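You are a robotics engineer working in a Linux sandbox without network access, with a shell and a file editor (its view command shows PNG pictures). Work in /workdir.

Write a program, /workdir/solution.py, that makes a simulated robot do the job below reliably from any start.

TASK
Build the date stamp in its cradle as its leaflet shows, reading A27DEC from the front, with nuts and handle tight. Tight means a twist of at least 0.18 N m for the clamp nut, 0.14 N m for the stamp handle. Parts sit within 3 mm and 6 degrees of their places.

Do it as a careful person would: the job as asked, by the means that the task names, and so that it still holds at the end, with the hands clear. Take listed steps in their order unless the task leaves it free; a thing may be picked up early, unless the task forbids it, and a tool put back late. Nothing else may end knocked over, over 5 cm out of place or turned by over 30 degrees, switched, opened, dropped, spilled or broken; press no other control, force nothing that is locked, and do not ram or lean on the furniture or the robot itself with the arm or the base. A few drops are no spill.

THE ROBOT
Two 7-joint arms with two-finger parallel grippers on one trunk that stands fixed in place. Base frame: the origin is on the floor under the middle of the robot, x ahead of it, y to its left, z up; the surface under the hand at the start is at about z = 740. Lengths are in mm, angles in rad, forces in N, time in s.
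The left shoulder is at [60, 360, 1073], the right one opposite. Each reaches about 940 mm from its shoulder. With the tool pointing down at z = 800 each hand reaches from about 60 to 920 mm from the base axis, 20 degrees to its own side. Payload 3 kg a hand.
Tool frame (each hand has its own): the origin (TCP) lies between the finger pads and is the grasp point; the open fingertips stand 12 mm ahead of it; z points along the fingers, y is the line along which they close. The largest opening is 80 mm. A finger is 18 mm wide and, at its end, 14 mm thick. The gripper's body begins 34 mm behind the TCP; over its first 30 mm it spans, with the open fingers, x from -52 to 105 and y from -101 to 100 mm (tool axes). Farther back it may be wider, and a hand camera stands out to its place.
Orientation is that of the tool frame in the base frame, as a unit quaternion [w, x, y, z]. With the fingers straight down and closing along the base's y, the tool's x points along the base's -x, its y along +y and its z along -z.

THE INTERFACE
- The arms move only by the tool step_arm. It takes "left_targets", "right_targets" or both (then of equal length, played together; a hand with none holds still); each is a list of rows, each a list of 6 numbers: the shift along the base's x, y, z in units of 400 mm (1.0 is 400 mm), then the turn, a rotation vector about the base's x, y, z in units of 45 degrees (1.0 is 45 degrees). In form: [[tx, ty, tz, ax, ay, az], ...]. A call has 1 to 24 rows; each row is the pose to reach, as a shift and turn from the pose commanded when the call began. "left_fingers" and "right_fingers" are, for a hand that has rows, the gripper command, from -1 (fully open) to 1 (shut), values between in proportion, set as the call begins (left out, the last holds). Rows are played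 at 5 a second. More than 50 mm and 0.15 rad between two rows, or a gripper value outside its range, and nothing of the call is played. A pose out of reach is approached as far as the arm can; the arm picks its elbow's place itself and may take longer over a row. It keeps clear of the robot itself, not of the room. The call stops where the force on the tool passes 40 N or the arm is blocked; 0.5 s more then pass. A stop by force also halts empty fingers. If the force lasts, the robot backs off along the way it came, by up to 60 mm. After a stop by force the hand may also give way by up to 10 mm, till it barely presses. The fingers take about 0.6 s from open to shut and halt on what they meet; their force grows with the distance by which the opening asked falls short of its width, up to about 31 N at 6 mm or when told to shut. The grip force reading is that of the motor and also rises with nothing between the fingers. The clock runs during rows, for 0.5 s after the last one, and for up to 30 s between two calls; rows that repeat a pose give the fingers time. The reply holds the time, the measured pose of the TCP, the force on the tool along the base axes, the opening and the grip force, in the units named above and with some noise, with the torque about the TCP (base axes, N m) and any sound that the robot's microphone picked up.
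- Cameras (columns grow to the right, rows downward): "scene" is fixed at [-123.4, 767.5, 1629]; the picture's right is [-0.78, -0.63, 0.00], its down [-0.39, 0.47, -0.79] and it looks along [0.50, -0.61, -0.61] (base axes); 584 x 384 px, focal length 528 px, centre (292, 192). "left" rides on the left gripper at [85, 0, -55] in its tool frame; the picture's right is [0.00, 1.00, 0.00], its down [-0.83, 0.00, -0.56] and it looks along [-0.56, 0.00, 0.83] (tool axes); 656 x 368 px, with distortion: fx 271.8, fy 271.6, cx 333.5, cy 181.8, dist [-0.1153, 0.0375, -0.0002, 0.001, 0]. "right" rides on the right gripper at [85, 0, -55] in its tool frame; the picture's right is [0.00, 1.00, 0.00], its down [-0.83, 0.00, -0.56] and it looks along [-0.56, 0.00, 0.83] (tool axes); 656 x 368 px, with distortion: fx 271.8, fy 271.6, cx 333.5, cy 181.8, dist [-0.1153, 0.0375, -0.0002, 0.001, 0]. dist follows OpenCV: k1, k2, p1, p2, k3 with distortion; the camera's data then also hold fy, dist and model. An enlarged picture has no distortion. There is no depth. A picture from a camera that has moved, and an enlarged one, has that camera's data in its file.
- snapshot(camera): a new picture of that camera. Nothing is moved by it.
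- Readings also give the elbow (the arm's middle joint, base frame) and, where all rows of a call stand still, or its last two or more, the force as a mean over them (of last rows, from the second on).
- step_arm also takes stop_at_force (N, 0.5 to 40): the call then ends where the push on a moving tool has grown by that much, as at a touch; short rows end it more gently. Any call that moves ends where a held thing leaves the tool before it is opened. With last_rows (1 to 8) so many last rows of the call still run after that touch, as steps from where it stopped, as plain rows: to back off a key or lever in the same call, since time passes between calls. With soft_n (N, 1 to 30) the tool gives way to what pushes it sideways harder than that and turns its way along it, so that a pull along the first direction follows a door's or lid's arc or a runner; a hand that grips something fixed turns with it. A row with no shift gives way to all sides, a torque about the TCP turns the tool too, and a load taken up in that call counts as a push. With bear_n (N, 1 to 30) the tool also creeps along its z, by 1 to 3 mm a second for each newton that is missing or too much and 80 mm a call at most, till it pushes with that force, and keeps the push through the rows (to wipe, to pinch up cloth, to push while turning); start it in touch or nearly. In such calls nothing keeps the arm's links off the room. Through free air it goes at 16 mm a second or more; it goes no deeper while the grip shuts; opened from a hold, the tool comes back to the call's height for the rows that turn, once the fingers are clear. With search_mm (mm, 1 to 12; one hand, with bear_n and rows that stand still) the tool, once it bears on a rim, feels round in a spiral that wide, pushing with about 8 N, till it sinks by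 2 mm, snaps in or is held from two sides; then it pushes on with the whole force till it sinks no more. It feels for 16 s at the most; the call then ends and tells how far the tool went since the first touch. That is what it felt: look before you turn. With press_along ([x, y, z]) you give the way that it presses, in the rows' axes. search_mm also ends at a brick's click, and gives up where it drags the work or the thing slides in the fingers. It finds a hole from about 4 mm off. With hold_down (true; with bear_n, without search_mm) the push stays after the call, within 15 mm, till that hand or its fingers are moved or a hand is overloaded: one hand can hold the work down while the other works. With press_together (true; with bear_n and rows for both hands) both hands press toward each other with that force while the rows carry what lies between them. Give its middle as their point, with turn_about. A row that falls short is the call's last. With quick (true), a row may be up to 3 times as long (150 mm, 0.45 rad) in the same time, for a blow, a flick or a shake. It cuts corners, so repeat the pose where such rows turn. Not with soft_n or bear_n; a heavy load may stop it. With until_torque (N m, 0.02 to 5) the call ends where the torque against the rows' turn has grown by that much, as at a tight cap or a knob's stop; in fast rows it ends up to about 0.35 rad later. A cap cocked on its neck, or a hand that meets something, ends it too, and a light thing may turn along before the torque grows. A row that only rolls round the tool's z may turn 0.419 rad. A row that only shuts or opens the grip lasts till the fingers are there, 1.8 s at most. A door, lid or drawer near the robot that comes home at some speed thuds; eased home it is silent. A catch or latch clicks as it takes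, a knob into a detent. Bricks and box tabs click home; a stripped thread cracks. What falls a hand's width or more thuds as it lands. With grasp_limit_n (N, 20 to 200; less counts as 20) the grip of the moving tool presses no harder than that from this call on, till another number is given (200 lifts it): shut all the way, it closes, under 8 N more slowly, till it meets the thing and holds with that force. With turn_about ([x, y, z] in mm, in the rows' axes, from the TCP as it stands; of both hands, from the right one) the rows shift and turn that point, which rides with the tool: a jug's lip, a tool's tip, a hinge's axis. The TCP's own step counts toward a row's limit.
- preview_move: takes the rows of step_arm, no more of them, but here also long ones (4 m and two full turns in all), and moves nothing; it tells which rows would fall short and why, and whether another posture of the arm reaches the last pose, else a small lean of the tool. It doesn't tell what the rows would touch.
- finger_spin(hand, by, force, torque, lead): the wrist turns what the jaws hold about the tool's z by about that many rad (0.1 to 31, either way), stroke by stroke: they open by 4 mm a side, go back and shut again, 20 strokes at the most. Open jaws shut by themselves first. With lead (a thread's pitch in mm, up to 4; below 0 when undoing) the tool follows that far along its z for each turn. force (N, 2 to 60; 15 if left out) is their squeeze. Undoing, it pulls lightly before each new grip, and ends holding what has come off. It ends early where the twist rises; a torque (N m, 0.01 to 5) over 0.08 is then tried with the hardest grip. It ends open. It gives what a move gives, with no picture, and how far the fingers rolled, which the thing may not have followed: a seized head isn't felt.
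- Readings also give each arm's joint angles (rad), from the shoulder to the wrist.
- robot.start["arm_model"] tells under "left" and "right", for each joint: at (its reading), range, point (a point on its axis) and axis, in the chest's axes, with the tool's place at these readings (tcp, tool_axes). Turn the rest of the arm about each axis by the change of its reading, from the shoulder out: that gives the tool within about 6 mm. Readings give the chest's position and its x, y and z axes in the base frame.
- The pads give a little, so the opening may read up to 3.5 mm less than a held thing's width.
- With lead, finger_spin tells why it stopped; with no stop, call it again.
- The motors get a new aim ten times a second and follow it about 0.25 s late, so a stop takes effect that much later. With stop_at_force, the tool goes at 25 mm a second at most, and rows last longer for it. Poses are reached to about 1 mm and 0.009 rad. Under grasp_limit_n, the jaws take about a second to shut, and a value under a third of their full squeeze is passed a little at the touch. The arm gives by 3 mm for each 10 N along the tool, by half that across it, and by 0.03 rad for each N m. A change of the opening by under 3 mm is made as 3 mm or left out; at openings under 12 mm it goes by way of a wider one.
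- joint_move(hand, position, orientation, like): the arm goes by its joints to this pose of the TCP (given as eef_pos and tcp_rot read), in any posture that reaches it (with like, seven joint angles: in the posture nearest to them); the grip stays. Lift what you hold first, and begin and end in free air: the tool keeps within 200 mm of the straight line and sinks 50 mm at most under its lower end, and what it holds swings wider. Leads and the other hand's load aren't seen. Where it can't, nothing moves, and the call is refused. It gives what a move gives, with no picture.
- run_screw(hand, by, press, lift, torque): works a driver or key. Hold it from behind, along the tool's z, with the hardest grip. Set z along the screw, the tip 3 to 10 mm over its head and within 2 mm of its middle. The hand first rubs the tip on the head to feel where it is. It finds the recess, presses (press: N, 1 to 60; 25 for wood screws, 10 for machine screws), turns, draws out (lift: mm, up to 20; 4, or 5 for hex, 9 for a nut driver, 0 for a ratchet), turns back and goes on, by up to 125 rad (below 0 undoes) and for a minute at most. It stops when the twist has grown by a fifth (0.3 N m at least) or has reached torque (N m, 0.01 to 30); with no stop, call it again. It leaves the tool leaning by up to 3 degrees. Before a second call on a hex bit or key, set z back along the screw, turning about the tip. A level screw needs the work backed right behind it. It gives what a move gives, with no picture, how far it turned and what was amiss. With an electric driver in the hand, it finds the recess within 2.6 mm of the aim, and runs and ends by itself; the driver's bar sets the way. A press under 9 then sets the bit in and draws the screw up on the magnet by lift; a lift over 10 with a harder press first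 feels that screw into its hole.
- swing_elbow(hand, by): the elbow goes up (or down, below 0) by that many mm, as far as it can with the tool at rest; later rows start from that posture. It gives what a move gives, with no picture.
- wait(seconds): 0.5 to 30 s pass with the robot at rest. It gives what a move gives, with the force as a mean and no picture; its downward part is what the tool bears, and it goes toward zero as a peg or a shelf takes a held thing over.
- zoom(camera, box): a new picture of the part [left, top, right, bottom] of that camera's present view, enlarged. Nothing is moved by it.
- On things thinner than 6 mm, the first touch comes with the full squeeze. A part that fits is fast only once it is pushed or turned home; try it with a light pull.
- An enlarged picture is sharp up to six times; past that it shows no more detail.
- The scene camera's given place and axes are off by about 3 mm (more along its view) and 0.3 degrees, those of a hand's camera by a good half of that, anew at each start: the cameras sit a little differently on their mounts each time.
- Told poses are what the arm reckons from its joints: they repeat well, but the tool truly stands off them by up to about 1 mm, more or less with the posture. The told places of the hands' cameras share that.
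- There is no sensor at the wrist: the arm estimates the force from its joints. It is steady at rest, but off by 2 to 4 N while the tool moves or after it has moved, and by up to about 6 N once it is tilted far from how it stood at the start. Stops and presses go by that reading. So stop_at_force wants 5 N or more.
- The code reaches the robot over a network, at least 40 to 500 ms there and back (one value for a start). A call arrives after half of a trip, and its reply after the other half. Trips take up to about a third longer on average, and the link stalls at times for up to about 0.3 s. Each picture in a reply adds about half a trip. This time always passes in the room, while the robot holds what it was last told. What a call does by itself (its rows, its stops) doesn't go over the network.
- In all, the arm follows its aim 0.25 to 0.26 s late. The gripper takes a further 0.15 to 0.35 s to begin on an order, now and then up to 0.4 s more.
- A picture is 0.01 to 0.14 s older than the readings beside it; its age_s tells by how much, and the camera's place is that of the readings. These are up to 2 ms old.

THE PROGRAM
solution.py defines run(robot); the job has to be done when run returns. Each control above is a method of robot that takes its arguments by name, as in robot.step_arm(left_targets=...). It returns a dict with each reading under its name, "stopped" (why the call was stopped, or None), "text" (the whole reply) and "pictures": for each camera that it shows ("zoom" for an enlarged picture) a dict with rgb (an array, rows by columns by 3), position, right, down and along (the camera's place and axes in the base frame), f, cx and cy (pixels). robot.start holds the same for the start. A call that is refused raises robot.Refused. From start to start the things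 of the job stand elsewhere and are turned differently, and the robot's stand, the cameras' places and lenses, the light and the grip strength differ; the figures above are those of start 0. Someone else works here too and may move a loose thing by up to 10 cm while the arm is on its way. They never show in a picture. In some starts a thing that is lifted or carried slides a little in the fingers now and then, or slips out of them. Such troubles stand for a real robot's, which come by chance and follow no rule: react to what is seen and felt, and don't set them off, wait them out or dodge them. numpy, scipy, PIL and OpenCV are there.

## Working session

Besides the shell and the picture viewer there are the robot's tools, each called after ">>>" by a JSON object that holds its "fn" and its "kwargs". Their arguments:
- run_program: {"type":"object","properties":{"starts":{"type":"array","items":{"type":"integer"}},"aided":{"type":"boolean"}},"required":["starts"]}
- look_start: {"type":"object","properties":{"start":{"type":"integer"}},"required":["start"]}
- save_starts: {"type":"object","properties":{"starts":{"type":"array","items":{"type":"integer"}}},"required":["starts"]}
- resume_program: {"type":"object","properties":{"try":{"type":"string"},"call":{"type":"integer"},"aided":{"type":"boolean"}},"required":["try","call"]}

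Start 0 reads:
clock: 0.0
left_eef_pos: [604.8, 176.9, 1089.0]
left_tcp_rot: [0.0, -0.001, 1.0, 0.0]
left_ft_force: [0.0, 0.0, 0.0]
left_wrist_torque: [0.0, 0.0, 0.0]
left_grip_width: 80.1
left_grasp_force: 0.1
left_joint angles: [0.241, 0.068, 0.086, 1.937, -0.007, 1.136, 0.33]
left_elbow: [159.2, 329.1, 1383.0]
right_eef_pos: [440.4, -287.6, 993.4]
right_tcp_rot: [0.0, 0.0, 1.0, 0.0]
right_ft_force: [0.0, 0.0, 0.0]
right_wrist_torque: [0.0, 0.0, 0.0]
right_grip_width: 80.1
right_grasp_force: 0.1
right_joint angles: [0.087, -0.382, 0.105, 2.688, 0.052, 0.836, 0.148]
right_elbow: [16.9, -355.0, 1396.8]
chest position: [-0.2, 0.0, 1073.1]
chest axes: [[1.0, 0.0, 0.0], [0.0, 1.0, 0.0], [0.0, 0.0, 1.0]]
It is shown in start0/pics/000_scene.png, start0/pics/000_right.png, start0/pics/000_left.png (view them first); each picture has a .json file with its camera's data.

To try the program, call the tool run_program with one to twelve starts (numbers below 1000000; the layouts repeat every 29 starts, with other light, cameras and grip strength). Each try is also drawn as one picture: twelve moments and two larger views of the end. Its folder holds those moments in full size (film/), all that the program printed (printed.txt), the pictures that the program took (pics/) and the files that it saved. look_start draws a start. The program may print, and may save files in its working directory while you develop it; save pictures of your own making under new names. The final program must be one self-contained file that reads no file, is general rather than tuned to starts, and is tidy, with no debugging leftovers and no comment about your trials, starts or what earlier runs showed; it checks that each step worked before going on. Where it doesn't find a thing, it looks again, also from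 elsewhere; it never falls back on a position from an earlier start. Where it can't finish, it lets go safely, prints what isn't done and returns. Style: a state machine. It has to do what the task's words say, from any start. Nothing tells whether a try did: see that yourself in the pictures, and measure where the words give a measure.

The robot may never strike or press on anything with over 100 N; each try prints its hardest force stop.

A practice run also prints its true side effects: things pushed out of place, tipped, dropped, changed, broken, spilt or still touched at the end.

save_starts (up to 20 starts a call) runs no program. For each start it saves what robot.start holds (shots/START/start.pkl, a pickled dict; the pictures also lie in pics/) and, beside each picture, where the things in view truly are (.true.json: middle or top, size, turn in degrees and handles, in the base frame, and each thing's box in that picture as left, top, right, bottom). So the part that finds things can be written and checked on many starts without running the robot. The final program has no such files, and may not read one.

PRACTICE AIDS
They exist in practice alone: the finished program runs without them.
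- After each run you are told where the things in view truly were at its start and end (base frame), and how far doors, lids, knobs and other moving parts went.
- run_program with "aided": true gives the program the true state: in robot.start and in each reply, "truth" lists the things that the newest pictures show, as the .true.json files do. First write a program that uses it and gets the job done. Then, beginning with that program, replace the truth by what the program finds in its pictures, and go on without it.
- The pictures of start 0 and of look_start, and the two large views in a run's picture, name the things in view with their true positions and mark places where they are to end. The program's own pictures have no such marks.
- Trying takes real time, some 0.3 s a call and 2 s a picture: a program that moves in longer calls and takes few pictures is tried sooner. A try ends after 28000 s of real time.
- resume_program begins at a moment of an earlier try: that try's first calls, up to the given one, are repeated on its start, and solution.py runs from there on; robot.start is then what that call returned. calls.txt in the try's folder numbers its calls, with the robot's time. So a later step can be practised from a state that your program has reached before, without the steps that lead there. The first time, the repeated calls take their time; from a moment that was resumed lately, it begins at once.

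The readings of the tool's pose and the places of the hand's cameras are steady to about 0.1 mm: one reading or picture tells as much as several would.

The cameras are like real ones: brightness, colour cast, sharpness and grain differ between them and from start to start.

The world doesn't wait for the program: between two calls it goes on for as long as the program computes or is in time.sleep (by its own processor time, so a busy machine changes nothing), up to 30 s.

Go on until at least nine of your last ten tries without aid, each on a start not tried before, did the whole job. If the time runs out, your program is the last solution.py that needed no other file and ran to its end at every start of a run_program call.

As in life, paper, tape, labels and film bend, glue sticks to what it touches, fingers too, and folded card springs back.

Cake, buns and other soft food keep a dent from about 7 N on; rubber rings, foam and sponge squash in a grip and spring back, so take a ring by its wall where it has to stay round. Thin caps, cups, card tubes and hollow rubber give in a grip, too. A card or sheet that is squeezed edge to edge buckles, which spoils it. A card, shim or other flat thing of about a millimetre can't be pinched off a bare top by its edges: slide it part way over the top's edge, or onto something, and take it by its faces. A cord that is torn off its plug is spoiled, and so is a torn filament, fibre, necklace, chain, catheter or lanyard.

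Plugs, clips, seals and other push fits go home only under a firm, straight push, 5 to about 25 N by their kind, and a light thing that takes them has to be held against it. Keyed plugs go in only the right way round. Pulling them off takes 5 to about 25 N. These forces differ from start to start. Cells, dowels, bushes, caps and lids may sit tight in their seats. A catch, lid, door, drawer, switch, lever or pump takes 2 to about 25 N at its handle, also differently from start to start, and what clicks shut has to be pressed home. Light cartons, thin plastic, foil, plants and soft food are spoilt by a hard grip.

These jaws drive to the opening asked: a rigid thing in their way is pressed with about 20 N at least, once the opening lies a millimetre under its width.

```bash
cd /workdir && ls -laR . | head -60 && for f in start0/pics/*.json; do echo $f; cat $f; echo; done
```

```text
.:
total 16
drwxr-xr-x  4 agent agent 4096 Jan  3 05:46 .
drwxr-xr-x 22 root  root  4096 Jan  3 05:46 ..
drwxr-xr-x  2 agent agent 4096 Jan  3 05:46 pics
drwxr-xr-x  3 agent agent 4096 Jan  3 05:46 start0

./pics:
total 8
drwxr-xr-x 2 agent agent 4096 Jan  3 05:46 .
drwxr-xr-x 4 agent agent 4096 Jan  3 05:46 ..

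./start0:
total 12
drwxr-xr-x 3 agent agent 4096 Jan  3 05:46 .
drwxr-xr-x 4 agent agent 4096 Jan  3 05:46 ..
drwxr-xr-x 2 agent agent 4096 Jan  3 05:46 pics

./start0/pics:
total 988
drwxr-xr-x 2 agent agent   4096 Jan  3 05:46 .
drwxr-xr-x 3 agent agent   4096 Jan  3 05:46 ..
-rw-r--r-- 1 agent agent    269 Jan  1  1970 000_left.json
-rw-r--r-- 1 agent agent 315256 Jan  1  1970 000_left.png
-rw-r--r-- 1 agent agent    272 Jan  1  1970 000_right.json
-rw-r--r-- 1 agent agent 346848 Jan  1  1970 000_right.png
-rw-r--r-- 1 agent agent    196 Jan  1  1970 000_scene.json
-rw-r--r-- 1 agent agent 324582 Jan  1  1970 000_scene.png
start0/pics/000_left.json
{"position": [520.0, 177.2, 1143.6], "right": [-0.0028, 1.0, -0.0], "down": [0.8259, 0.0024, 0.5639], "along": [0.5639, 0.0017, -0.8259], "f": 271.8, "cx": 333.5, "cy": 181.8, "fy": 271.6, "dist": [-0.1153, 0.0375, -0.0002, 0.001, 0], "model": "radial", "age_s": 0.042}
start0/pics/000_right.json
{"position": [354.5, -286.4, 1048.3], "right": [-0.0022, 1.0, 0.0002], "down": [0.8264, 0.0017, 0.5631], "along": [0.5631, 0.0015, -0.8264], "f": 271.8, "cx": 333.5, "cy": 181.8, "fy": 271.6, "dist": [-0.1153, 0.0375, -0.0002, 0.001, 0], "model": "radial", "age_s": 0.054}
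start0/pics/000_scene.json
{"position": [-123.4, 767.5, 1629.0], "right": [-0.7762, -0.6305, 0.0], "down": [-0.3857, 0.4749, -0.791], "along": [0.4987, -0.614, -0.6118], "f": 527.5, "cx": 292.0, "cy": 192.0, "age_s": 0.123}
```

View /workdir/start0/pics/000_scene.png

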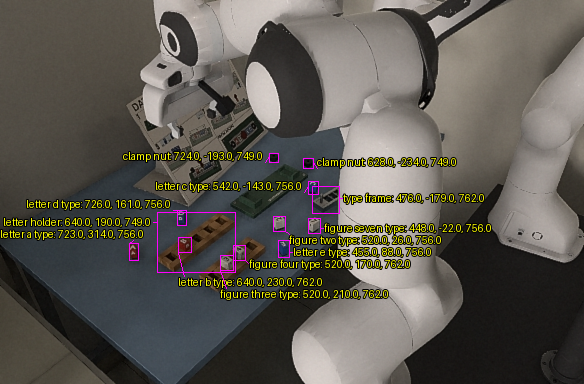

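View /workdir/start0/pics/000_right.png

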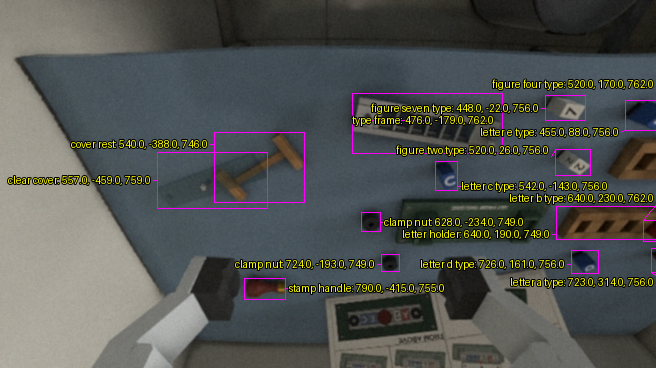

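View /workdir/start0/pics/000_left.png

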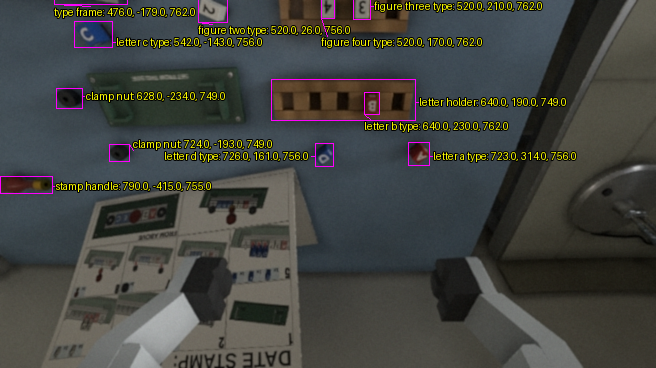

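>>> {"fn": "save_starts", "kwargs": {"starts": [0,1,2,3,4,5,6,7,8,9,10,11,12,13,14,15,16,17,18,19]}}

```text
shots/0: start.pkl, pics/000_scene.true.json, pics/000_right.true.json, pics/000_left.true.json
shots/1: start.pkl, pics/000_scene.true.json, pics/000_right.true.json, pics/000_left.true.json
shots/2: start.pkl, pics/000_scene.true.json, pics/000_right.true.json, pics/000_left.true.json
shots/3: start.pkl, pics/000_scene.true.json, pics/000_right.true.json, pics/000_left.true.json
shots/4: start.pkl, pics/000_scene.true.json, pics/000_right.true.json, pics/000_left.true.json
shots/5: start.pkl, pics/000_scene.true.json, pics/000_right.true.json, pics/000_left.true.json
shots/6: start.pkl, pics/000_scene.true.json, pics/000_right.true.json, pics/000_left.true.json
shots/7: start.pkl, pics/000_scene.true.json, pics/000_right.true.json, pics/000_left.true.json
shots/8: start.pkl, pics/000_scene.true.json, pics/000_right.true.json, pics/000_left.true.json
shots/9: start.pkl, pics/000_scene.true.json, pics/000_right.true.json, pics/000_left.true.json
shots/10: start.pkl, pics/000_scene.true.json, pics/000_right.true.json, pics/000_left.true.json
shots/11: start.pkl, pics/000_scene.true.json, pics/000_right.true.json, pics/000_left.true.json
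shots/12: start.pkl, pics/000_scene.true.json, pics/000_right.true.json, pics/000_left.true.json
shots/13: start.pkl, pics/000_scene.true.json, pics/000_right.true.json, pics/000_left.true.json
shots/14: start.pkl, pics/000_scene.true.json, pics/000_right.true.json, pics/000_left.true.json
shots/15: start.pkl, pics/000_scene.true.json, pics/000_right.true.json, pics/000_left.true.json
shots/16: start.pkl, pics/000_scene.true.json, pics/000_right.true.json, pics/000_left.true.json
shots/17: start.pkl, pics/000_scene.true.json, pics/000_right.true.json, pics/000_left.true.json
shots/18: start.pkl, pics/000_scene.true.json, pics/000_right.true.json, pics/000_left.true.json
shots/19: start.pkl, pics/000_scene.true.json, pics/000_right.true.json, pics/000_left.true.json
```

>>> {"fn": "save_starts", "kwargs": {"starts": [20,21,22,23,24,25,26,27,28]}}

```text
shots/20: start.pkl, pics/000_scene.true.json, pics/000_right.true.json, pics/000_left.true.json
shots/21: start.pkl, pics/000_scene.true.json, pics/000_right.true.json, pics/000_left.true.json
shots/22: start.pkl, pics/000_scene.true.json, pics/000_right.true.json, pics/000_left.true.json
shots/23: start.pkl, pics/000_scene.true.json, pics/000_right.true.json, pics/000_left.true.json
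shots/24: start.pkl, pics/000_scene.true.json, pics/000_right.true.json, pics/000_left.true.json
shots/25: start.pkl, pics/000_scene.true.json, pics/000_right.true.json, pics/000_left.true.json
shots/26: start.pkl, pics/000_scene.true.json, pics/000_right.true.json, pics/000_left.true.json
shots/27: start.pkl, pics/000_scene.true.json, pics/000_right.true.json, pics/000_left.true.json
shots/28: start.pkl, pics/000_scene.true.json, pics/000_right.true.json, pics/000_left.true.json
```

```bash
cd /workdir && ls -R shots/0; for f in shots/0/pics/*.true.json; do echo $f; python3 -c "
import json,sys
d=json.load(open('$f'))
if isinstance(d,list):
    for x in d: print(x)
else:
    for k,v in d.items():
        if isinstance(v,list):
            print(k)
            for x in v: print('  ',x)
        else: print(k,v)
"; done; python3 -c "
import pickle
d=pickle.load(open('shots/0/start.pkl','rb'))
for k,v in d.items():
    if k=='pictures':
        for c,p in v.items(): print(c,{a:(b.shape if a=='rgb' else b) for a,b in p.items()})
    else: print(k,':',v)
"; nproc; free -g; python3 -c "import cv2,scipy,numpy;print(cv2.__version__,scipy.__version__,numpy.__version__)"; python3 --version; pip list 2>/dev/null
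```

```text
shots/0:
pics
start.pkl

shots/0/pics:
000_left.json
000_left.png
000_left.true.json
000_right.json
000_right.png
000_right.true.json
000_scene.json
000_scene.png
000_scene.true.json
shots/0/pics/000_left.true.json
time_s 0.0
things
   {'name': 'type frame', 'centre': [476.0, -179.0, 762.0], 'size': [172.0, 40.0, 44.0], 'yaw': 81.0, 'tilt': 0, 'foot_top_z': [740.0, 784.0], 'box': [54, -8, 127, 4]}
   {'name': 'letter a type', 'centre': [723.0, 314.0, 756.0], 'size': [16.0, 24.0, 32.0], 'yaw': -130.0, 'tilt': 0, 'foot_top_z': [740.0, 772.0], 'box': [408, 142, 429, 165]}
   {'name': 'figure two type', 'centre': [520.0, 26.0, 756.0], 'size': [16.0, 24.0, 32.0], 'yaw': -26.0, 'tilt': 0, 'foot_top_z': [740.0, 772.0], 'box': [198, -2, 227, 22]}
   {'name': 'figure seven type', 'centre': [448.0, -22.0, 756.0], 'size': [16.0, 24.0, 32.0], 'yaw': 172.0, 'tilt': 0, 'foot_top_z': [740.0, 772.0]}
   {'name': 'letter d type', 'centre': [726.0, 161.0, 756.0], 'size': [16.0, 24.0, 32.0], 'yaw': -143.0, 'tilt': 0, 'foot_top_z': [740.0, 772.0], 'box': [315, 143, 333, 166]}
   {'name': 'letter e type', 'centre': [455.0, 88.0, 756.0], 'size': [16.0, 24.0, 32.0], 'yaw': 67.0, 'tilt': 0, 'foot_top_z': [740.0, 772.0]}
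   {'name': 'letter c type', 'centre': [542.0, -143.0, 756.0], 'size': [16.0, 24.0, 32.0], 'yaw': 112.0, 'tilt': 0, 'foot_top_z': [740.0, 772.0], 'box': [74, 21, 112, 47]}
   {'name': 'clear cover', 'centre': [557.0, -459.0, 759.0], 'size': [172.0, 36.0, 17.0], 'yaw': 113.0, 'tilt': 7, 'foot_top_z': [740.0, 778.0]}
   {'name': 'clamp nut', 'centre': [724.0, -193.0, 749.0], 'size': [27.0, 27.0, 18.0], 'yaw': 29.0, 'tilt': 0, 'foot_top_z': [740.0, 758.0], 'box': [109, 144, 129, 161]}
   {'name': 'clamp nut', 'centre': [628.0, -234.0, 749.0], 'size': [27.0, 27.0, 18.0], 'yaw': -110.0, 'tilt': 0, 'foot_top_z': [740.0, 758.0], 'box': [56, 88, 82, 108]}
   {'name': 'stamp handle', 'centre': [790.0, -415.0, 755.0], 'size': [34.0, 34.0, 73.0], 'yaw': 85.0, 'tilt': 84, 'foot_top_z': [735.0, 776.0], 'box': [0, 176, 52, 193]}
   {'name': 'cover rest', 'centre': [540.0, -388.0, 746.0], 'size': [110.0, 52.0, 12.0], 'yaw': -58.0, 'tilt': 0, 'foot_top_z': [740.0, 752.0]}
   {'name': 'letter b type', 'centre': [640.0, 230.0, 762.0], 'size': [16.0, 24.0, 32.0], 'yaw': -90.0, 'tilt': 0, 'foot_top_z': [746.0, 778.0], 'box': [364, 92, 379, 114]}
   {'name': 'figure four type', 'centre': [520.0, 170.0, 762.0], 'size': [16.0, 24.0, 32.0], 'yaw': -90.0, 'tilt': 0, 'foot_top_z': [746.0, 778.0], 'box': [321, -5, 334, 18]}
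   {'name': 'figure three type', 'centre': [520.0, 210.0, 762.0], 'size': [16.0, 24.0, 32.0], 'yaw': -90.0, 'tilt': 0, 'foot_top_z': [746.0, 778.0], 'box': [353, -5, 370, 19]}
   {'name': 'letter holder', 'centre': [640.0, 190.0, 749.0], 'size': [200.0, 56.0, 18.0], 'yaw': -90.0, 'tilt': 0, 'foot_top_z': [740.0, 758.0], 'box': [271, 79, 415, 120]}
shots/0/pics/000_right.true.json
time_s 0.0
things
   {'name': 'type frame', 'centre': [476.0, -179.0, 762.0], 'size': [172.0, 40.0, 44.0], 'yaw': 81.0, 'tilt': 0, 'foot_top_z': [740.0, 784.0], 'box': [352, 93, 502, 153]}
   {'name': 'letter a type', 'centre': [723.0, 314.0, 756.0], 'size': [16.0, 24.0, 32.0], 'yaw': -130.0, 'tilt': 0, 'foot_top_z': [740.0, 772.0], 'box': [651, 248, 671, 272]}
   {'name': 'figure two type', 'centre': [520.0, 26.0, 756.0], 'size': [16.0, 24.0, 32.0], 'yaw': -26.0, 'tilt': 0, 'foot_top_z': [740.0, 772.0], 'box': [555, 149, 590, 175]}
   {'name': 'figure seven type', 'centre': [448.0, -22.0, 756.0], 'size': [16.0, 24.0, 32.0], 'yaw': 172.0, 'tilt': 0, 'foot_top_z': [740.0, 772.0], 'box': [545, 95, 585, 120]}
   {'name': 'letter d type', 'centre': [726.0, 161.0, 756.0], 'size': [16.0, 24.0, 32.0], 'yaw': -143.0, 'tilt': 0, 'foot_top_z': [740.0, 772.0], 'box': [571, 250, 598, 273]}
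   {'name': 'letter e type', 'centre': [455.0, 88.0, 756.0], 'size': [16.0, 24.0, 32.0], 'yaw': 67.0, 'tilt': 0, 'foot_top_z': [740.0, 772.0], 'box': [625, 100, 671, 130]}
   {'name': 'letter c type', 'centre': [542.0, -143.0, 756.0], 'size': [16.0, 24.0, 32.0], 'yaw': 112.0, 'tilt': 0, 'foot_top_z': [740.0, 772.0], 'box': [435, 161, 457, 190]}
   {'name': 'clear cover', 'centre': [557.0, -459.0, 759.0], 'size': [172.0, 36.0, 17.0], 'yaw': 113.0, 'tilt': 7, 'foot_top_z': [740.0, 778.0], 'box': [157, 152, 267, 208]}
   {'name': 'clamp nut', 'centre': [724.0, -193.0, 749.0], 'size': [27.0, 27.0, 18.0], 'yaw': 29.0, 'tilt': 0, 'foot_top_z': [740.0, 758.0], 'box': [381, 254, 399, 271]}
   {'name': 'clamp nut', 'centre': [628.0, -234.0, 749.0], 'size': [27.0, 27.0, 18.0], 'yaw': -110.0, 'tilt': 0, 'foot_top_z': [740.0, 758.0], 'box': [361, 212, 380, 231]}
   {'name': 'stamp handle', 'centre': [790.0, -415.0, 755.0], 'size': [34.0, 34.0, 73.0], 'yaw': 85.0, 'tilt': 84, 'foot_top_z': [735.0, 776.0], 'box': [244, 278, 285, 299]}
   {'name': 'cover rest', 'centre': [540.0, -388.0, 746.0], 'size': [110.0, 52.0, 12.0], 'yaw': -58.0, 'tilt': 0, 'foot_top_z': [740.0, 752.0], 'box': [214, 132, 304, 202]}
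   {'name': 'letter b type', 'centre': [640.0, 230.0, 762.0], 'size': [16.0, 24.0, 32.0], 'yaw': -90.0, 'tilt': 0, 'foot_top_z': [746.0, 778.0], 'box': [643, 220, 671, 241]}
   {'name': 'figure four type', 'centre': [520.0, 170.0, 762.0], 'size': [16.0, 24.0, 32.0], 'yaw': -90.0, 'tilt': 0, 'foot_top_z': [746.0, 778.0], 'box': [662, 160, 670, 173]}
   {'name': 'figure three type', 'centre': [520.0, 210.0, 762.0], 'size': [16.0, 24.0, 32.0], 'yaw': -90.0, 'tilt': 0, 'foot_top_z': [746.0, 778.0]}
   {'name': 'letter holder', 'centre': [640.0, 190.0, 749.0], 'size': [200.0, 56.0, 18.0], 'yaw': -90.0, 'tilt': 0, 'foot_top_z': [740.0, 758.0], 'box': [556, 206, 670, 239]}
shots/0/pics/000_scene.true.json
time_s 0.0
things
   {'name': 'type frame', 'centre': [476.0, -179.0, 762.0], 'size': [172.0, 40.0, 44.0], 'yaw': 81.0, 'tilt': 0, 'foot_top_z': [740.0, 784.0], 'box': [312, 186, 339, 213]}
   {'name': 'letter a type', 'centre': [723.0, 314.0, 756.0], 'size': [16.0, 24.0, 32.0], 'yaw': -130.0, 'tilt': 0, 'foot_top_z': [740.0, 772.0], 'box': [129, 243, 138, 260]}
   {'name': 'figure two type', 'centre': [520.0, 26.0, 756.0], 'size': [16.0, 24.0, 32.0], 'yaw': -26.0, 'tilt': 0, 'foot_top_z': [740.0, 772.0], 'box': [273, 216, 285, 231]}
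   {'name': 'figure seven type', 'centre': [448.0, -22.0, 756.0], 'size': [16.0, 24.0, 32.0], 'yaw': 172.0, 'tilt': 0, 'foot_top_z': [740.0, 772.0], 'box': [308, 218, 320, 233]}
   {'name': 'letter d type', 'centre': [726.0, 161.0, 756.0], 'size': [16.0, 24.0, 32.0], 'yaw': -143.0, 'tilt': 0, 'foot_top_z': [740.0, 772.0], 'box': [177, 210, 186, 225]}
   {'name': 'letter e type', 'centre': [455.0, 88.0, 756.0], 'size': [16.0, 24.0, 32.0], 'yaw': 67.0, 'tilt': 0, 'foot_top_z': [740.0, 772.0], 'box': [278, 240, 289, 257]}
   {'name': 'letter c type', 'centre': [542.0, -143.0, 756.0], 'size': [16.0, 24.0, 32.0], 'yaw': 112.0, 'tilt': 0, 'foot_top_z': [740.0, 772.0], 'box': [308, 181, 318, 194]}
   {'name': 'clear cover', 'centre': [557.0, -459.0, 759.0], 'size': [172.0, 36.0, 17.0], 'yaw': 113.0, 'tilt': 7, 'foot_top_z': [740.0, 778.0]}
   {'name': 'clamp nut', 'centre': [724.0, -193.0, 749.0], 'size': [27.0, 27.0, 18.0], 'yaw': 29.0, 'tilt': 0, 'foot_top_z': [740.0, 758.0], 'box': [269, 153, 278, 162]}
   {'name': 'clamp nut', 'centre': [628.0, -234.0, 749.0], 'size': [27.0, 27.0, 18.0], 'yaw': -110.0, 'tilt': 0, 'foot_top_z': [740.0, 758.0], 'box': [303, 158, 313, 168]}
   {'name': 'stamp handle', 'centre': [790.0, -415.0, 755.0], 'size': [34.0, 34.0, 73.0], 'yaw': 85.0, 'tilt': 84, 'foot_top_z': [735.0, 776.0]}
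   {'name': 'cover rest', 'centre': [540.0, -388.0, 746.0], 'size': [110.0, 52.0, 12.0], 'yaw': -58.0, 'tilt': 0, 'foot_top_z': [740.0, 752.0]}
   {'name': 'letter b type', 'centre': [640.0, 230.0, 762.0], 'size': [16.0, 24.0, 32.0], 'yaw': -90.0, 'tilt': 0, 'foot_top_z': [746.0, 778.0], 'box': [178, 237, 191, 252]}
   {'name': 'figure four type', 'centre': [520.0, 170.0, 762.0], 'size': [16.0, 24.0, 32.0], 'yaw': -90.0, 'tilt': 0, 'foot_top_z': [746.0, 778.0], 'box': [233, 245, 245, 260]}
   {'name': 'figure three type', 'centre': [520.0, 210.0, 762.0], 'size': [16.0, 24.0, 32.0], 'yaw': -90.0, 'tilt': 0, 'foot_top_z': [746.0, 778.0], 'box': [220, 255, 233, 270]}
   {'name': 'letter holder', 'centre': [640.0, 190.0, 749.0], 'size': [200.0, 56.0, 18.0], 'yaw': -90.0, 'tilt': 0, 'foot_top_z': [740.0, 758.0], 'box': [157, 212, 235, 272]}
stopped : None
text : clock: 0.0
left_eef_pos: [604.8, 176.9, 1089.0]
left_tcp_rot: [0.0, -0.001, 1.0, 0.0]
left_ft_force: [0.0, 0.0, 0.0]
left_wrist_torque: [0.0, 0.0, 0.0]
left_grip_width: 80.1
left_grasp_force: 0.1
left_joint angles: [0.241, 0.068, 0.086, 1.937, -0.007, 1.136, 0.33]
left_elbow: [159.2, 329.1, 1383.0]
right_eef_pos: [440.4, -287.6, 993.4]
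right_tcp_rot: [0.0, 0.0, 1.0, 0.0]
right_ft_force: [0.0, 0.0, 0.0]
right_wrist_torque: [0.0, 0.0, 0.0]
right_grip_width: 80.1
right_grasp_force: 0.1
right_joint angles: [0.087, -0.382, 0.105, 2.688, 0.052, 0.836, 0.148]
right_elbow: [16.9, -355.0, 1396.8]
chest position: [-0.2, 0.0, 1073.1]
chest axes: [[1.0, 0.0, 0.0], [0.0, 1.0, 0.0], [0.0, 0.0, 1.0]]
clock : 0.0
left_eef_pos : [604.8, 176.9, 1089.0]
left_tcp_rot : [0.0, -0.001, 1.0, 0.0]
left_ft_force : [0.0, 0.0, 0.0]
left_wrist_torque : [0.0, 0.0, 0.0]
left_grip_width : 80.1
left_grasp_force : 0.1
left_joint angles : [0.241, 0.068, 0.086, 1.937, -0.007, 1.136, 0.33]
left_elbow : [159.2, 329.1, 1383.0]
right_eef_pos : [440.4, -287.6, 993.4]
right_tcp_rot : [0.0, 0.0, 1.0, 0.0]
right_ft_force : [0.0, 0.0, 0.0]
right_wrist_torque : [0.0, 0.0, 0.0]
right_grip_width : 80.1
right_grasp_force : 0.1
right_joint angles : [0.087, -0.382, 0.105, 2.688, 0.052, 0.836, 0.148]
right_elbow : [16.9, -355.0, 1396.8]
chest position : [-0.2, 0.0, 1073.1]
chest axes : [[1.0, 0.0, 0.0], [0.0, 1.0, 0.0], [0.0, 0.0, 1.0]]
scene {'position': array([-123.4,  767.5, 1629. ]), 'right': array([-0.7762, -0.6305,  0.    ]), 'down': array([-0.3857,  0.4749, -0.791 ]), 'along': array([ 0.4987, -0.614 , -0.6118]), 'f': 527.5, 'cx': 292.0, 'cy': 192.0, 'age_s': 0.123, 'rgb': (384, 584, 3)}
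right {'position': array([ 354.5, -286.4, 1048.3]), 'right': array([-2.2e-03,  1.0e+00,  2.0e-04]), 'down': array([0.8264, 0.0017, 0.5631]), 'along': array([ 0.5631,  0.0015, -0.8264]), 'f': 271.8, 'cx': 333.5, 'cy': 181.8, 'fy': 271.6, 'dist': array([-0.1153,  0.0375, -0.0002,  0.001 ,  0.    ]), 'model': 'radial', 'age_s': 0.054, 'rgb': (368, 656, 3)}
left {'position': array([ 520. ,  177.2, 1143.6]), 'right': array([-0.0028,  1.    , -0.    ]), 'down': array([0.8259, 0.0024, 0.5639]), 'along': array([ 0.5639,  0.0017, -0.8259]), 'f': 271.8, 'cx': 333.5, 'cy': 181.8, 'fy': 271.6, 'dist': array([-0.1153,  0.0375, -0.0002,  0.001 ,  0.    ]), 'model': 'radial', 'age_s': 0.042, 'rgb': (368, 656, 3)}
arm_model : {'left': {'at': [0.24103, 0.06754, 0.08535, 1.93766, -0.00611, 1.13569, 0.33022], 'range': [[-2.86234, 2.86234], [-1.72788, 1.72788], [-2.86234, 2.86234], [0.10472, 3.03687], [-2.86234, 2.86234], [-0.57596, 3.12414], [-3.64774, 2.07694]], 'point': [[60.0, 360.0, 0.0], [60.0, 360.0, 0.0], [80.7, 354.9, 315.3], [158.7, 328.5, 309.7], [521.4, 205.3, 223.0], [521.4, 205.3, 223.0], [604.8, 176.8, 116.1]], 'axis': [[0.0, 0.0, -1.0], [0.2387, 0.9711, 0.0], [-0.0656, 0.0161, -0.9977], [0.3204, 0.9473, -0.0058], [-0.8586, 0.2929, 0.4207], [0.3228, 0.9465, -0.0002], [-0.0008, 0.0005, 1.0]], 'slides': [False, False, False, False, False, False, False], 'tcp': [604.9, 176.8, 16.1], 'tool_axes': [[-1.0, -0.0015, -0.0008], [-0.0015, 1.0, -0.0005], [0.0008, -0.0005, -1.0]]}, 'right': {'at': [0.08657, -0.3831, 0.10455, 2.68728, 0.05236, 0.83636, 0.14765], 'range': [[-2.86234, 2.86234], [-1.72788, 1.72788], [-2.86234, 2.86234], [0.10472, 3.03687], [-2.86234, 2.86234], [-0.57596, 3.12414], [-3.64774, 2.07694]], 'point': [[60.0, -360.0, 0.0], [60.0, -360.0, 0.0], [-57.7, -370.2, 293.1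], [17.4, -355.1, 323.8], [353.2, -300.5, 127.5], [353.2, -300.5, 127.5], [440.3, -287.5, 20.5]], 'axis': [[0.0, 0.0, 1.0], [-0.0864, 0.9963, 0.0], [-0.3724, -0.0323, 0.9275], [-0.1823, 0.9825, -0.039], [0.734, 0.1096, -0.6702], [-0.1478, 0.989, -0.0002], [-0.0001, -0.0002, -1.0]], 'slides': [False, False, False, False, False, False, False], 'tcp': [440.3, -287.6, -79.5], 'tool_axes': [[-1.0, -0.0007, 0.0001], [-0.0007, 1.0, -0.0002], [-0.0001, -0.0002, -1.0]]}}
2
               total        used        free      shared  buff/cache   available
Mem:               3           0           3           0           0           3
Swap:              0           0           0
4.12.0 1.16.1 2.3.5
Python 3.13.15
```

```bash
cd /workdir && mkdir -p dev && cat > dev/truth.py <<'EOF'
import json,glob,pickle
def things(s):
    out={}
    for f in glob.glob(f'/workdir/shots/{s}/pics/*.true.json'):
        for t in json.load(open(f))['things']:
            out[(t['name'],tuple(t['centre']))]=t
    return list(out.values())
if __name__=='__main__':
    for s in range(29):
        d=pickle.load(open(f'/workdir/shots/{s}/start.pkl','rb'))
        print('start',s,d['left_eef_pos'],d['left_tcp_rot'],d['right_eef_pos'],d['right_tcp_rot'],d['chest position'])
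        for t in sorted(things(s),key=lambda t:t['name']):
            print('   ',t['name'],t['centre'],t['size'],t['yaw'],t['tilt'],t['foot_top_z'])
EOF
python3 dev/truth.py | head -120; python3 dev/truth.py | grep start
```

```text
start 0 [604.8, 176.9, 1089.0] [0.0, -0.001, 1.0, 0.0] [440.4, -287.6, 993.4] [0.0, 0.0, 1.0, 0.0] [-0.2, 0.0, 1073.1]
    clamp nut [724.0, -193.0, 749.0] [27.0, 27.0, 18.0] 29.0 0 [740.0, 758.0]
    clamp nut [628.0, -234.0, 749.0] [27.0, 27.0, 18.0] -110.0 0 [740.0, 758.0]
    clear cover [557.0, -459.0, 759.0] [172.0, 36.0, 17.0] 113.0 7 [740.0, 778.0]
    cover rest [540.0, -388.0, 746.0] [110.0, 52.0, 12.0] -58.0 0 [740.0, 752.0]
    figure four type [520.0, 170.0, 762.0] [16.0, 24.0, 32.0] -90.0 0 [746.0, 778.0]
    figure seven type [448.0, -22.0, 756.0] [16.0, 24.0, 32.0] 172.0 0 [740.0, 772.0]
    figure three type [520.0, 210.0, 762.0] [16.0, 24.0, 32.0] -90.0 0 [746.0, 778.0]
    figure two type [520.0, 26.0, 756.0] [16.0, 24.0, 32.0] -26.0 0 [740.0, 772.0]
    letter a type [723.0, 314.0, 756.0] [16.0, 24.0, 32.0] -130.0 0 [740.0, 772.0]
    letter b type [640.0, 230.0, 762.0] [16.0, 24.0, 32.0] -90.0 0 [746.0, 778.0]
    letter c type [542.0, -143.0, 756.0] [16.0, 24.0, 32.0] 112.0 0 [740.0, 772.0]
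    letter d type [726.0, 161.0, 756.0] [16.0, 24.0, 32.0] -143.0 0 [740.0, 772.0]
    letter e type [455.0, 88.0, 756.0] [16.0, 24.0, 32.0] 67.0 0 [740.0, 772.0]
    letter holder [640.0, 190.0, 749.0] [200.0, 56.0, 18.0] -90.0 0 [740.0, 758.0]
    stamp handle [790.0, -415.0, 755.0] [34.0, 34.0, 73.0] 85.0 84 [735.0, 776.0]
    type frame [476.0, -179.0, 762.0] [172.0, 40.0, 44.0] 81.0 0 [740.0, 784.0]
start 1 [508.4, 259.3, 1044.0] [0.0, 0.001, 1.0, 0.0] [595.7, -278.0, 1086.2] [0.0, 0.001, 1.0, 0.0] [-0.1, 0.2, 1073.0]
    clamp nut [818.0, -144.0, 749.0] [27.0, 27.0, 18.0] 37.0 0 [740.0, 758.0]
    clamp nut [787.0, -227.0, 749.0] [27.0, 27.0, 18.0] -159.0 0 [740.0, 758.0]
    clear cover [752.0, -46.0, 760.0] [172.0, 36.0, 17.0] 12.0 0 [752.0, 769.0]
    cover rest [700.0, -295.0, 746.0] [110.0, 52.0, 12.0] -90.0 0 [740.0, 752.0]
    figure four type [620.0, 220.0, 762.0] [16.0, 24.0, 32.0] -90.0 0 [746.0, 778.0]
    figure holder [620.0, 240.0, 749.0] [160.0, 56.0, 18.0] -90.0 0 [740.0, 758.0]
    figure seven type [625.0, 1.0, 756.0] [16.0, 24.0, 32.0] 83.0 0 [740.0, 772.0]
    figure three type [620.0, 260.0, 762.0] [16.0, 24.0, 32.0] -90.0 0 [746.0, 778.0]
    figure two type [538.0, 186.0, 756.0] [16.0, 24.0, 32.0] -124.0 0 [740.0, 772.0]
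    letter a type [658.0, 429.0, 756.0] [16.0, 24.0, 32.0] -33.0 0 [740.0, 772.0]
    letter b type [740.0, 280.0, 762.0] [16.0, 24.0, 32.0] -90.0 0 [746.0, 778.0]
    letter c type [586.0, 351.0, 756.0] [16.0, 24.0, 32.0] -54.0 0 [740.0, 772.0]
    letter d type [652.0, 353.0, 756.0] [16.0, 24.0, 32.0] 137.0 0 [740.0, 772.0]
    letter e type [852.0, 220.0, 756.0] [16.0, 24.0, 32.0] 152.0 0 [740.0, 772.0]
    stamp handle [785.0, -337.0, 776.0] [34.0, 34.0, 73.0] -106.0 0 [740.0, 813.0]
    type frame [583.0, -244.0, 762.0] [172.0, 40.0, 44.0] -130.0 0 [740.0, 784.0]
start 2 [654.9, 146.5, 1025.9] [0.0, 0.0, 1.0, 0.0] [504.8, -241.7, 1087.0] [-0.001, 0.0, 1.0, 0.0] [0.1, 0.0, 1073.1]
    clamp nut [757.0, -186.0, 749.0] [27.0, 27.0, 18.0] 160.0 0 [740.0, 758.0]
    clamp nut [671.0, -189.0, 749.0] [27.0, 27.0, 18.0] -74.0 0 [740.0, 758.0]
    clear cover [463.0, -197.0, 748.0] [172.0, 36.0, 17.0] 69.0 0 [740.0, 757.0]
    figure four type [520.0, 220.0, 762.0] [16.0, 24.0, 32.0] -90.0 0 [746.0, 778.0]
    figure holder [520.0, 240.0, 749.0] [160.0, 56.0, 18.0] -90.0 0 [740.0, 758.0]
    figure seven type [762.0, 277.0, 756.0] [16.0, 24.0, 32.0] -77.0 0 [740.0, 772.0]
    figure three type [520.0, 260.0, 762.0] [16.0, 24.0, 32.0] -90.0 0 [746.0, 778.0]
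    figure two type [461.0, 315.0, 756.0] [16.0, 24.0, 32.0] 53.0 0 [740.0, 772.0]
    letter a type [523.0, 61.0, 756.0] [16.0, 24.0, 32.0] -104.0 0 [740.0, 772.0]
    letter b type [640.0, 280.0, 762.0] [16.0, 24.0, 32.0] -90.0 0 [746.0, 778.0]
    letter c type [540.0, -90.0, 756.0] [16.0, 24.0, 32.0] -58.0 0 [740.0, 772.0]
    letter d type [540.0, 128.0, 756.0] [16.0, 24.0, 32.0] 77.0 0 [740.0, 772.0]
    letter e type [732.0, 86.0, 756.0] [16.0, 24.0, 32.0] 64.0 0 [740.0, 772.0]
    letter holder [640.0, 240.0, 749.0] [200.0, 56.0, 18.0] -90.0 0 [740.0, 758.0]
    stamp handle [734.0, -361.0, 755.0] [34.0, 34.0, 73.0] -19.0 84 [735.0, 776.0]
    type frame [503.0, -392.0, 762.0] [172.0, 40.0, 44.0] 76.0 0 [740.0, 784.0]
start 3 [577.0, 145.0, 993.0] [0.0, 0.0, 1.0, 0.0] [537.8, -272.4, 1077.7] [0.0, 0.0, 1.0, 0.0] [0.1, -0.0, 1072.9]
    clamp nut [733.0, -174.0, 749.0] [27.0, 27.0, 18.0] 169.0 0 [740.0, 758.0]
    clamp nut [632.0, -182.0, 749.0] [27.0, 27.0, 18.0] -79.0 0 [740.0, 758.0]
    clear cover [598.0, -301.0, 757.0] [172.0, 36.0, 17.0] -139.0 6 [740.0, 774.0]
    figure four type [570.0, 220.0, 762.0] [16.0, 24.0, 32.0] -90.0 0 [746.0, 778.0]
    figure holder [570.0, 240.0, 749.0] [160.0, 56.0, 18.0] -90.0 0 [740.0, 758.0]
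    figure seven type [625.0, 347.0, 756.0] [16.0, 24.0, 32.0] 70.0 0 [740.0, 772.0]
    figure three type [570.0, 260.0, 762.0] [16.0, 24.0, 32.0] -90.0 0 [746.0, 778.0]
    figure two type [811.0, 103.0, 756.0] [16.0, 24.0, 32.0] 69.0 0 [740.0, 772.0]
    letter a type [745.0, 242.0, 756.0] [16.0, 24.0, 32.0] 106.0 0 [740.0, 772.0]
    letter b type [690.0, 280.0, 762.0] [16.0, 24.0, 32.0] -90.0 0 [746.0, 778.0]
    letter c type [502.0, 81.0, 756.0] [16.0, 24.0, 32.0] 91.0 0 [740.0, 772.0]
    letter d type [792.0, 38.0, 756.0] [16.0, 24.0, 32.0] 14.0 0 [740.0, 772.0]
    letter e type [792.0, -38.0, 756.0] [16.0, 24.0, 32.0] -155.0 0 [740.0, 772.0]
    letter holder [690.0, 240.0, 749.0] [200.0, 56.0, 18.0] -90.0 0 [740.0, 758.0]
    stamp handle [677.0, -446.0, 755.0] [34.0, 34.0, 73.0] 49.0 84 [735.0, 776.0]
    type frame [539.0, -62.0, 762.0] [172.0, 40.0, 44.0] 110.0 0 [740.0, 784.0]
start 4 [541.4, 134.8, 1027.1] [-0.001, 0.0, 1.0, 0.0] [510.1, -274.9, 1010.7] [0.0, -0.001, 1.0, 0.0] [-0.1, -0.1, 1072.8]
    clamp nut [795.0, -157.0, 749.0] [27.0, 27.0, 18.0] -77.0 0 [740.0, 758.0]
    clamp nut [811.0, -314.0, 749.0] [27.0, 27.0, 18.0] -39.0 0 [740.0, 758.0]
    clear cover [632.0, -259.0, 760.0] [172.0, 36.0, 17.0] -104.0 0 [752.0, 769.0]
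    cover rest [643.0, -328.0, 746.0] [110.0, 52.0, 12.0] -95.0 0 [740.0, 752.0]
    figure four type [570.0, 170.0, 762.0] [16.0, 24.0, 32.0] -90.0 0 [746.0, 778.0]
    figure holder [570.0, 190.0, 749.0] [160.0, 56.0, 18.0] -90.0 0 [740.0, 758.0]
    figure seven type [775.0, -58.0, 756.0] [16.0, 24.0, 32.0] -64.0 0 [740.0, 772.0]
    figure three type [570.0, 210.0, 762.0] [16.0, 24.0, 32.0] -90.0 0 [746.0, 778.0]
    figure two type [633.0, 84.0, 756.0] [16.0, 24.0, 32.0] -161.0 0 [740.0, 772.0]
    letter a type [766.0, 80.0, 756.0] [16.0, 24.0, 32.0] -101.0 0 [740.0, 772.0]
    letter b type [690.0, 230.0, 762.0] [16.0, 24.0, 32.0] -90.0 0 [746.0, 778.0]
    letter c type [505.0, 351.0, 756.0] [16.0, 24.0, 32.0] -30.0 0 [740.0, 772.0]
    letter d type [587.0, -52.0, 756.0] [16.0, 24.0, 32.0] -88.0 0 [740.0, 772.0]
    letter e type [505.0, 151.0, 756.0] [16.0, 24.0, 32.0] -37.0 0 [740.0, 772.0]
    stamp handle [725.0, -483.0, 755.0] [34.0, 34.0, 73.0] 33.0 84 [735.0, 776.0]
    type frame [523.0, -383.0, 762.0] [172.0, 40.0, 44.0] -79.0 0 [740.0, 784.0]
start 5 [596.4, 203.8, 1077.5] [-0.001, -0.001, 1.0, -0.001] [504.7, -162.7, 1004.5] [0.0, 0.0, 1.0, 0.0] [0.3, -0.0, 1073.0]
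    clamp nut [787.0, -204.0, 749.0] [27.0, 27.0, 18.0] -174.0 0 [740.0, 758.0]
    clamp nut [717.0, -215.0, 749.0] [27.0, 27.0, 18.0] 20.0 0 [740.0, 758.0]
    clear cover [538.0, -247.0, 751.0] [172.0, 36.0, 17.0] 173.0 3 [738.0, 764.0]
    cover rest [605.0, -258.0, 746.0] [110.0, 52.0, 12.0] -113.0 0 [740.0, 752.0]
    figure four type [620.0, 270.0, 762.0] [16.0, 24.0, 32.0] -90.0 0 [746.0, 778.0]
    figure holder [620.0, 290.0, 749.0] [160.0, 56.0, 18.0] -90.0 0 [740.0, 758.0]
    figure seven type [660.0, 153.0, 756.0] [16.0, 24.0, 32.0] 32.0 0 [740.0, 772.0]
    figure three type [620.0, 310.0, 762.0] [16.0, 24.0, 32.0] -90.0 0 [746.0, 778.0]
    figure two type [636.0, 81.0, 756.0] [16.0, 24.0, 32.0] -128.0 0 [740.0, 772.0]
    letter a type [845.0, 136.0, 756.0] [16.0, 24.0, 32.0] 155.0 0 [740.0, 772.0]
    letter b type [740.0, 330.0, 762.0] [16.0, 24.0, 32.0] -90.0 0 [746.0, 778.0]
    letter c type [819.0, 324.0, 756.0] [16.0, 24.0, 32.0] 163.0 0 [740.0, 772.0]
    letter d type [799.0, 202.0, 756.0] [16.0, 24.0, 32.0] 51.0 0 [740.0, 772.0]
    letter e type [807.0, 263.0, 756.0] [16.0, 24.0, 32.0] -94.0 0 [740.0, 772.0]
    stamp handle [724.0, -303.0, 776.0] [34.0, 34.0, 73.0] -91.0 0 [740.0, 813.0]
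    type frame [633.0, -79.0, 762.0] [172.0, 40.0, 44.0] 65.0 0 [740.0, 784.0]
start 6 [548.9, 99.4, 999.4] [0.0, 0.0, 1.0, 0.0] [453.9, -286.8, 1071.5] [0.0, 0.0, 1.0, 0.0] [-0.0, 0.1, 1073.0]
    clamp nut [656.0, -194.0, 749.0] [27.0, 27.0, 18.0] -67.0 0 [740.0, 758.0]
    clamp nut [625.0, -302.0, 749.0] [27.0, 27.0, 18.0] -157.0 0 [740.0, 758.0]
    clear cover [569.0, -256.0, 760.0] [172.0, 36.0, 17.0] 88.0 5 [745.0, 776.0]
    figure four type [520.0, 220.0, 762.0] [16.0, 24.0, 32.0] -90.0 0 [746.0, 778.0]
    figure holder [520.0, 240.0, 749.0] [160.0, 56.0, 18.0] -90.0 0 [740.0, 758.0]
    figure seven type [544.0, 26.0, 756.0] [16.0, 24.0, 32.0] 60.0 0 [740.0, 772.0]
    figure three type [520.0, 260.0, 762.0] [16.0, 24.0, 32.0] -90.0 0 [746.0, 778.0]
    figure two type [711.0, 1.0, 756.0] [16.0, 24.0, 32.0] 10.0 0 [740.0, 772.0]
    letter a type [813.0, 234.0, 756.0] [16.0, 24.0, 32.0] -171.0 0 [740.0, 772.0]
    letter b type [640.0, 280.0, 762.0] [16.0, 24.0, 32.0] -90.0 0 [746.0, 778.0]
    letter c type [474.0, -9.0, 756.0] [16.0, 24.0, 32.0] -55.0 0 [740.0, 772.0]
    letter d type [648.0, 397.0, 756.0] [16.0, 24.0, 32.0] 125.0 0 [740.0, 772.0]
    letter e type [748.0, 187.0, 756.0] [16.0, 24.0, 32.0] 27.0 0 [740.0, 772.0]
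    letter holder [640.0, 240.0, 749.0] [200.0, 56.0, 18.0] -90.0 0 [740.0, 758.0]
    stamp handle [702.0, -366.0, 755.0] [34.0, 34.0, 73.0] 96.0 84 [735.0, 776.0]
    type frame [564.0, -411.0, 762.0] [172.0, 40.0, 44.0] -166.0 0 [740.0, 784.0]
start 7 [636.4, 272.6, 1069.8] [0.001, 0.0, 1.0, 0.0] [567.1, -340.6, 1039.6] [0.0, 0.0, 1.0, 0.0] [0.0, -0.0, 1072.9]
start 0 [604.8, 176.9, 1089.0] [0.0, -0.001, 1.0, 0.0] [440.4, -287.6, 993.4] [0.0, 0.0, 1.0, 0.0] [-0.2, 0.0, 1073.1]
start 1 [508.4, 259.3, 1044.0] [0.0, 0.001, 1.0, 0.0] [595.7, -278.0, 1086.2] [0.0, 0.001, 1.0, 0.0] [-0.1, 0.2, 1073.0]
start 2 [654.9, 146.5, 1025.9] [0.0, 0.0, 1.0, 0.0] [504.8, -241.7, 1087.0] [-0.001, 0.0, 1.0, 0.0] [0.1, 0.0, 1073.1]
start 3 [577.0, 145.0, 993.0] [0.0, 0.0, 1.0, 0.0] [537.8, -272.4, 1077.7] [0.0, 0.0, 1.0, 0.0] [0.1, -0.0, 1072.9]
start 4 [541.4, 134.8, 1027.1] [-0.001, 0.0, 1.0, 0.0] [510.1, -274.9, 1010.7] [0.0, -0.001, 1.0, 0.0] [-0.1, -0.1, 1072.8]
start 5 [596.4, 203.8, 1077.5] [-0.001, -0.001, 1.0, -0.001] [504.7, -162.7, 1004.5] [0.0, 0.0, 1.0, 0.0] [0.3, -0.0, 1073.0]
start 6 [548.9, 99.4, 999.4] [0.0, 0.0, 1.0, 0.0] [453.9, -286.8, 1071.5] [0.0, 0.0, 1.0, 0.0] [-0.0, 0.1, 1073.0]
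start 7 [636.4, 272.6, 1069.8] [0.001, 0.0, 1.0, 0.0] [567.1, -340.6, 1039.6] [0.0, 0.0, 1.0, 0.0] [0.0, -0.0, 1072.9]
start 8 [636.3, 277.9, 1086.9] [0.0, 0.0, 1.0, 0.001] [500.4, -155.4, 1084.9] [0.0, 0.0, 1.0, 0.0] [-0.1, -0.1, 1073.0]
start 9 [552.9, 178.0, 1073.6] [0.0, 0.0, 1.0, 0.0] [523.8, -404.8, 1005.0] [0.0, 0.001, 1.0, 0.0] [0.0, -0.0, 1073.0]
start 10 [509.8, 158.9, 1019.0] [0.0, -0.001, 1.0, -0.001] [487.3, -292.1, 998.3] [0.0, 0.0, 1.0, 0.0] [-0.1, -0.1, 1072.9]
start 11 [586.8, 178.6, 1028.9] [0.0, 0.0, 1.0, 0.0] [467.2, -314.8, 1046.0] [0.0, 0.0, 1.0, 0.0] [0.1, -0.1, 1073.0]
start 12 [496.1, 182.5, 997.1] [0.0, 0.0, 1.0, 0.0] [538.3, -342.4, 1038.6] [0.0, 0.0, 1.0, 0.0] [-0.1, -0.0, 1073.0]
start 13 [630.5, 112.3, 1007.6] [0.0, 0.0, 1.0, 0.0] [528.5, -309.0, 1017.4] [0.0, 0.0, 1.0, 0.0] [0.0, 0.1, 1073.0]
start 14 [621.6, 178.3, 1067.6] [0.0, -0.001, 1.0, 0.0] [624.5, -288.4, 997.0] [0.001, 0.0, 1.0, 0.0] [-0.1, 0.0, 1073.1]
start 15 [505.7, 189.8, 1094.0] [-0.001, 0.0, 1.0, -0.001] [586.0, -259.6, 1022.2] [0.001, 0.002, 1.0, 0.003] [0.1, -0.1, 1073.0]
start 16 [619.5, 256.4, 993.2] [0.0, 0.0, 1.0, 0.0] [510.8, -195.9, 1066.5] [0.0, 0.0, 1.0, 0.0] [-0.1, 0.1, 1073.0]
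start 17 [524.3, 141.2, 1077.1] [0.0, 0.0, 1.0, 0.0] [574.5, -232.0, 1051.8] [0.0, 0.0, 1.0, 0.0] [0.0, -0.0, 1072.8]
start 18 [588.6, 161.6, 1017.1] [0.0, 0.002, 1.0, 0.0] [591.3, -313.3, 992.7] [0.0, 0.0, 1.0, 0.0] [0.0, -0.1, 1073.1]
start 19 [498.6, 165.4, 1066.4] [0.0, -0.001, 1.0, 0.0] [635.0, -254.5, 1037.9] [0.0, 0.0, 1.0, 0.0] [-0.0, 0.1, 1073.1]
start 20 [578.8, 137.7, 1002.3] [0.0, 0.0, 1.0, 0.0] [529.3, -340.4, 1028.6] [-0.001, 0.002, 1.0, 0.0] [-0.1, 0.0, 1073.1]
start 21 [552.6, 240.2, 1080.3] [0.0, 0.0, 1.0, 0.0] [551.8, -265.9, 1035.5] [-0.001, 0.0, 1.0, 0.0] [-0.0, 0.1, 1073.0]
start 22 [650.5, 164.4, 1075.6] [0.0, 0.0, 1.0, 0.0] [618.6, -296.0, 1080.8] [0.001, 0.0, 1.0, 0.0] [-0.0, 0.2, 1072.9]
start 23 [618.8, 190.7, 995.8] [0.0, 0.0, 1.0, 0.0] [581.5, -266.8, 1033.3] [0.0, 0.0, 1.0, 0.0] [0.2, 0.1, 1073.0]
start 24 [515.7, 193.0, 1059.1] [-0.001, 0.0, 1.0, 0.0] [636.8, -285.5, 1072.2] [0.0, -0.001, 1.0, -0.001] [0.1, -0.0, 1073.2]
start 25 [544.6, 356.8, 1085.2] [0.0, 0.0, 1.0, -0.001] [548.6, -184.3, 1068.2] [0.0, 0.001, 1.0, 0.0] [0.1, 0.1, 1073.0]
start 26 [597.2, 187.6, 1017.0] [0.0, 0.0, 1.0, 0.0] [541.2, -289.4, 1056.4] [0.0, 0.0, 1.0, 0.0] [-0.0, 0.1, 1073.0]
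start 27 [668.6, 107.8, 1065.6] [0.0, -0.001, 1.0, 0.001] [475.6, -357.5, 1031.9] [0.0, 0.0, 1.0, 0.0] [0.0, 0.2, 1072.9]
start 28 [479.5, 74.8, 1037.4] [0.0, 0.0, 1.0, 0.0] [476.6, -370.6, 1001.0] [0.001, -0.002, 1.0, 0.0] [0.1, 0.1, 1073.0]Traceback (most recent call last):
  File "/workdir/dev/truth.py", line 13, in <module>
    print('   ',t['name'],t['centre'],t['size'],t['yaw'],t['tilt'],t['foot_top_z'])
    ~~~~~^^^^^^^^^^^^^^^^^^^^^^^^^^^^^^^^^^^^^^^^^^^^^^^^^^^^^^^^^^^^^^^^^^^^^^^^^^
BrokenPipeError: [Errno 32] Broken pipe
```

```bash
cd /workdir && python3 -c "
import cv2,numpy as np
ims=[cv2.imread(f'shots/{s}/pics/000_scene.png') for s in range(12)]
print([i.shape for i in ims])
ims=[cv2.resize(i,(584,384)) for i in ims]
m=np.vstack([np.hstack(ims[i*3:i*3+3]) for i in range(4)])
cv2.imwrite('dev/m.png',m)
"
```

```text
[(384, 584, 3), (384, 584, 3), (384, 584, 3), (384, 584, 3), (384, 584, 3), (384, 584, 3), (384, 584, 3), (384, 584, 3), (384, 584, 3), (384, 584, 3), (384, 584, 3), (384, 584, 3)]
```

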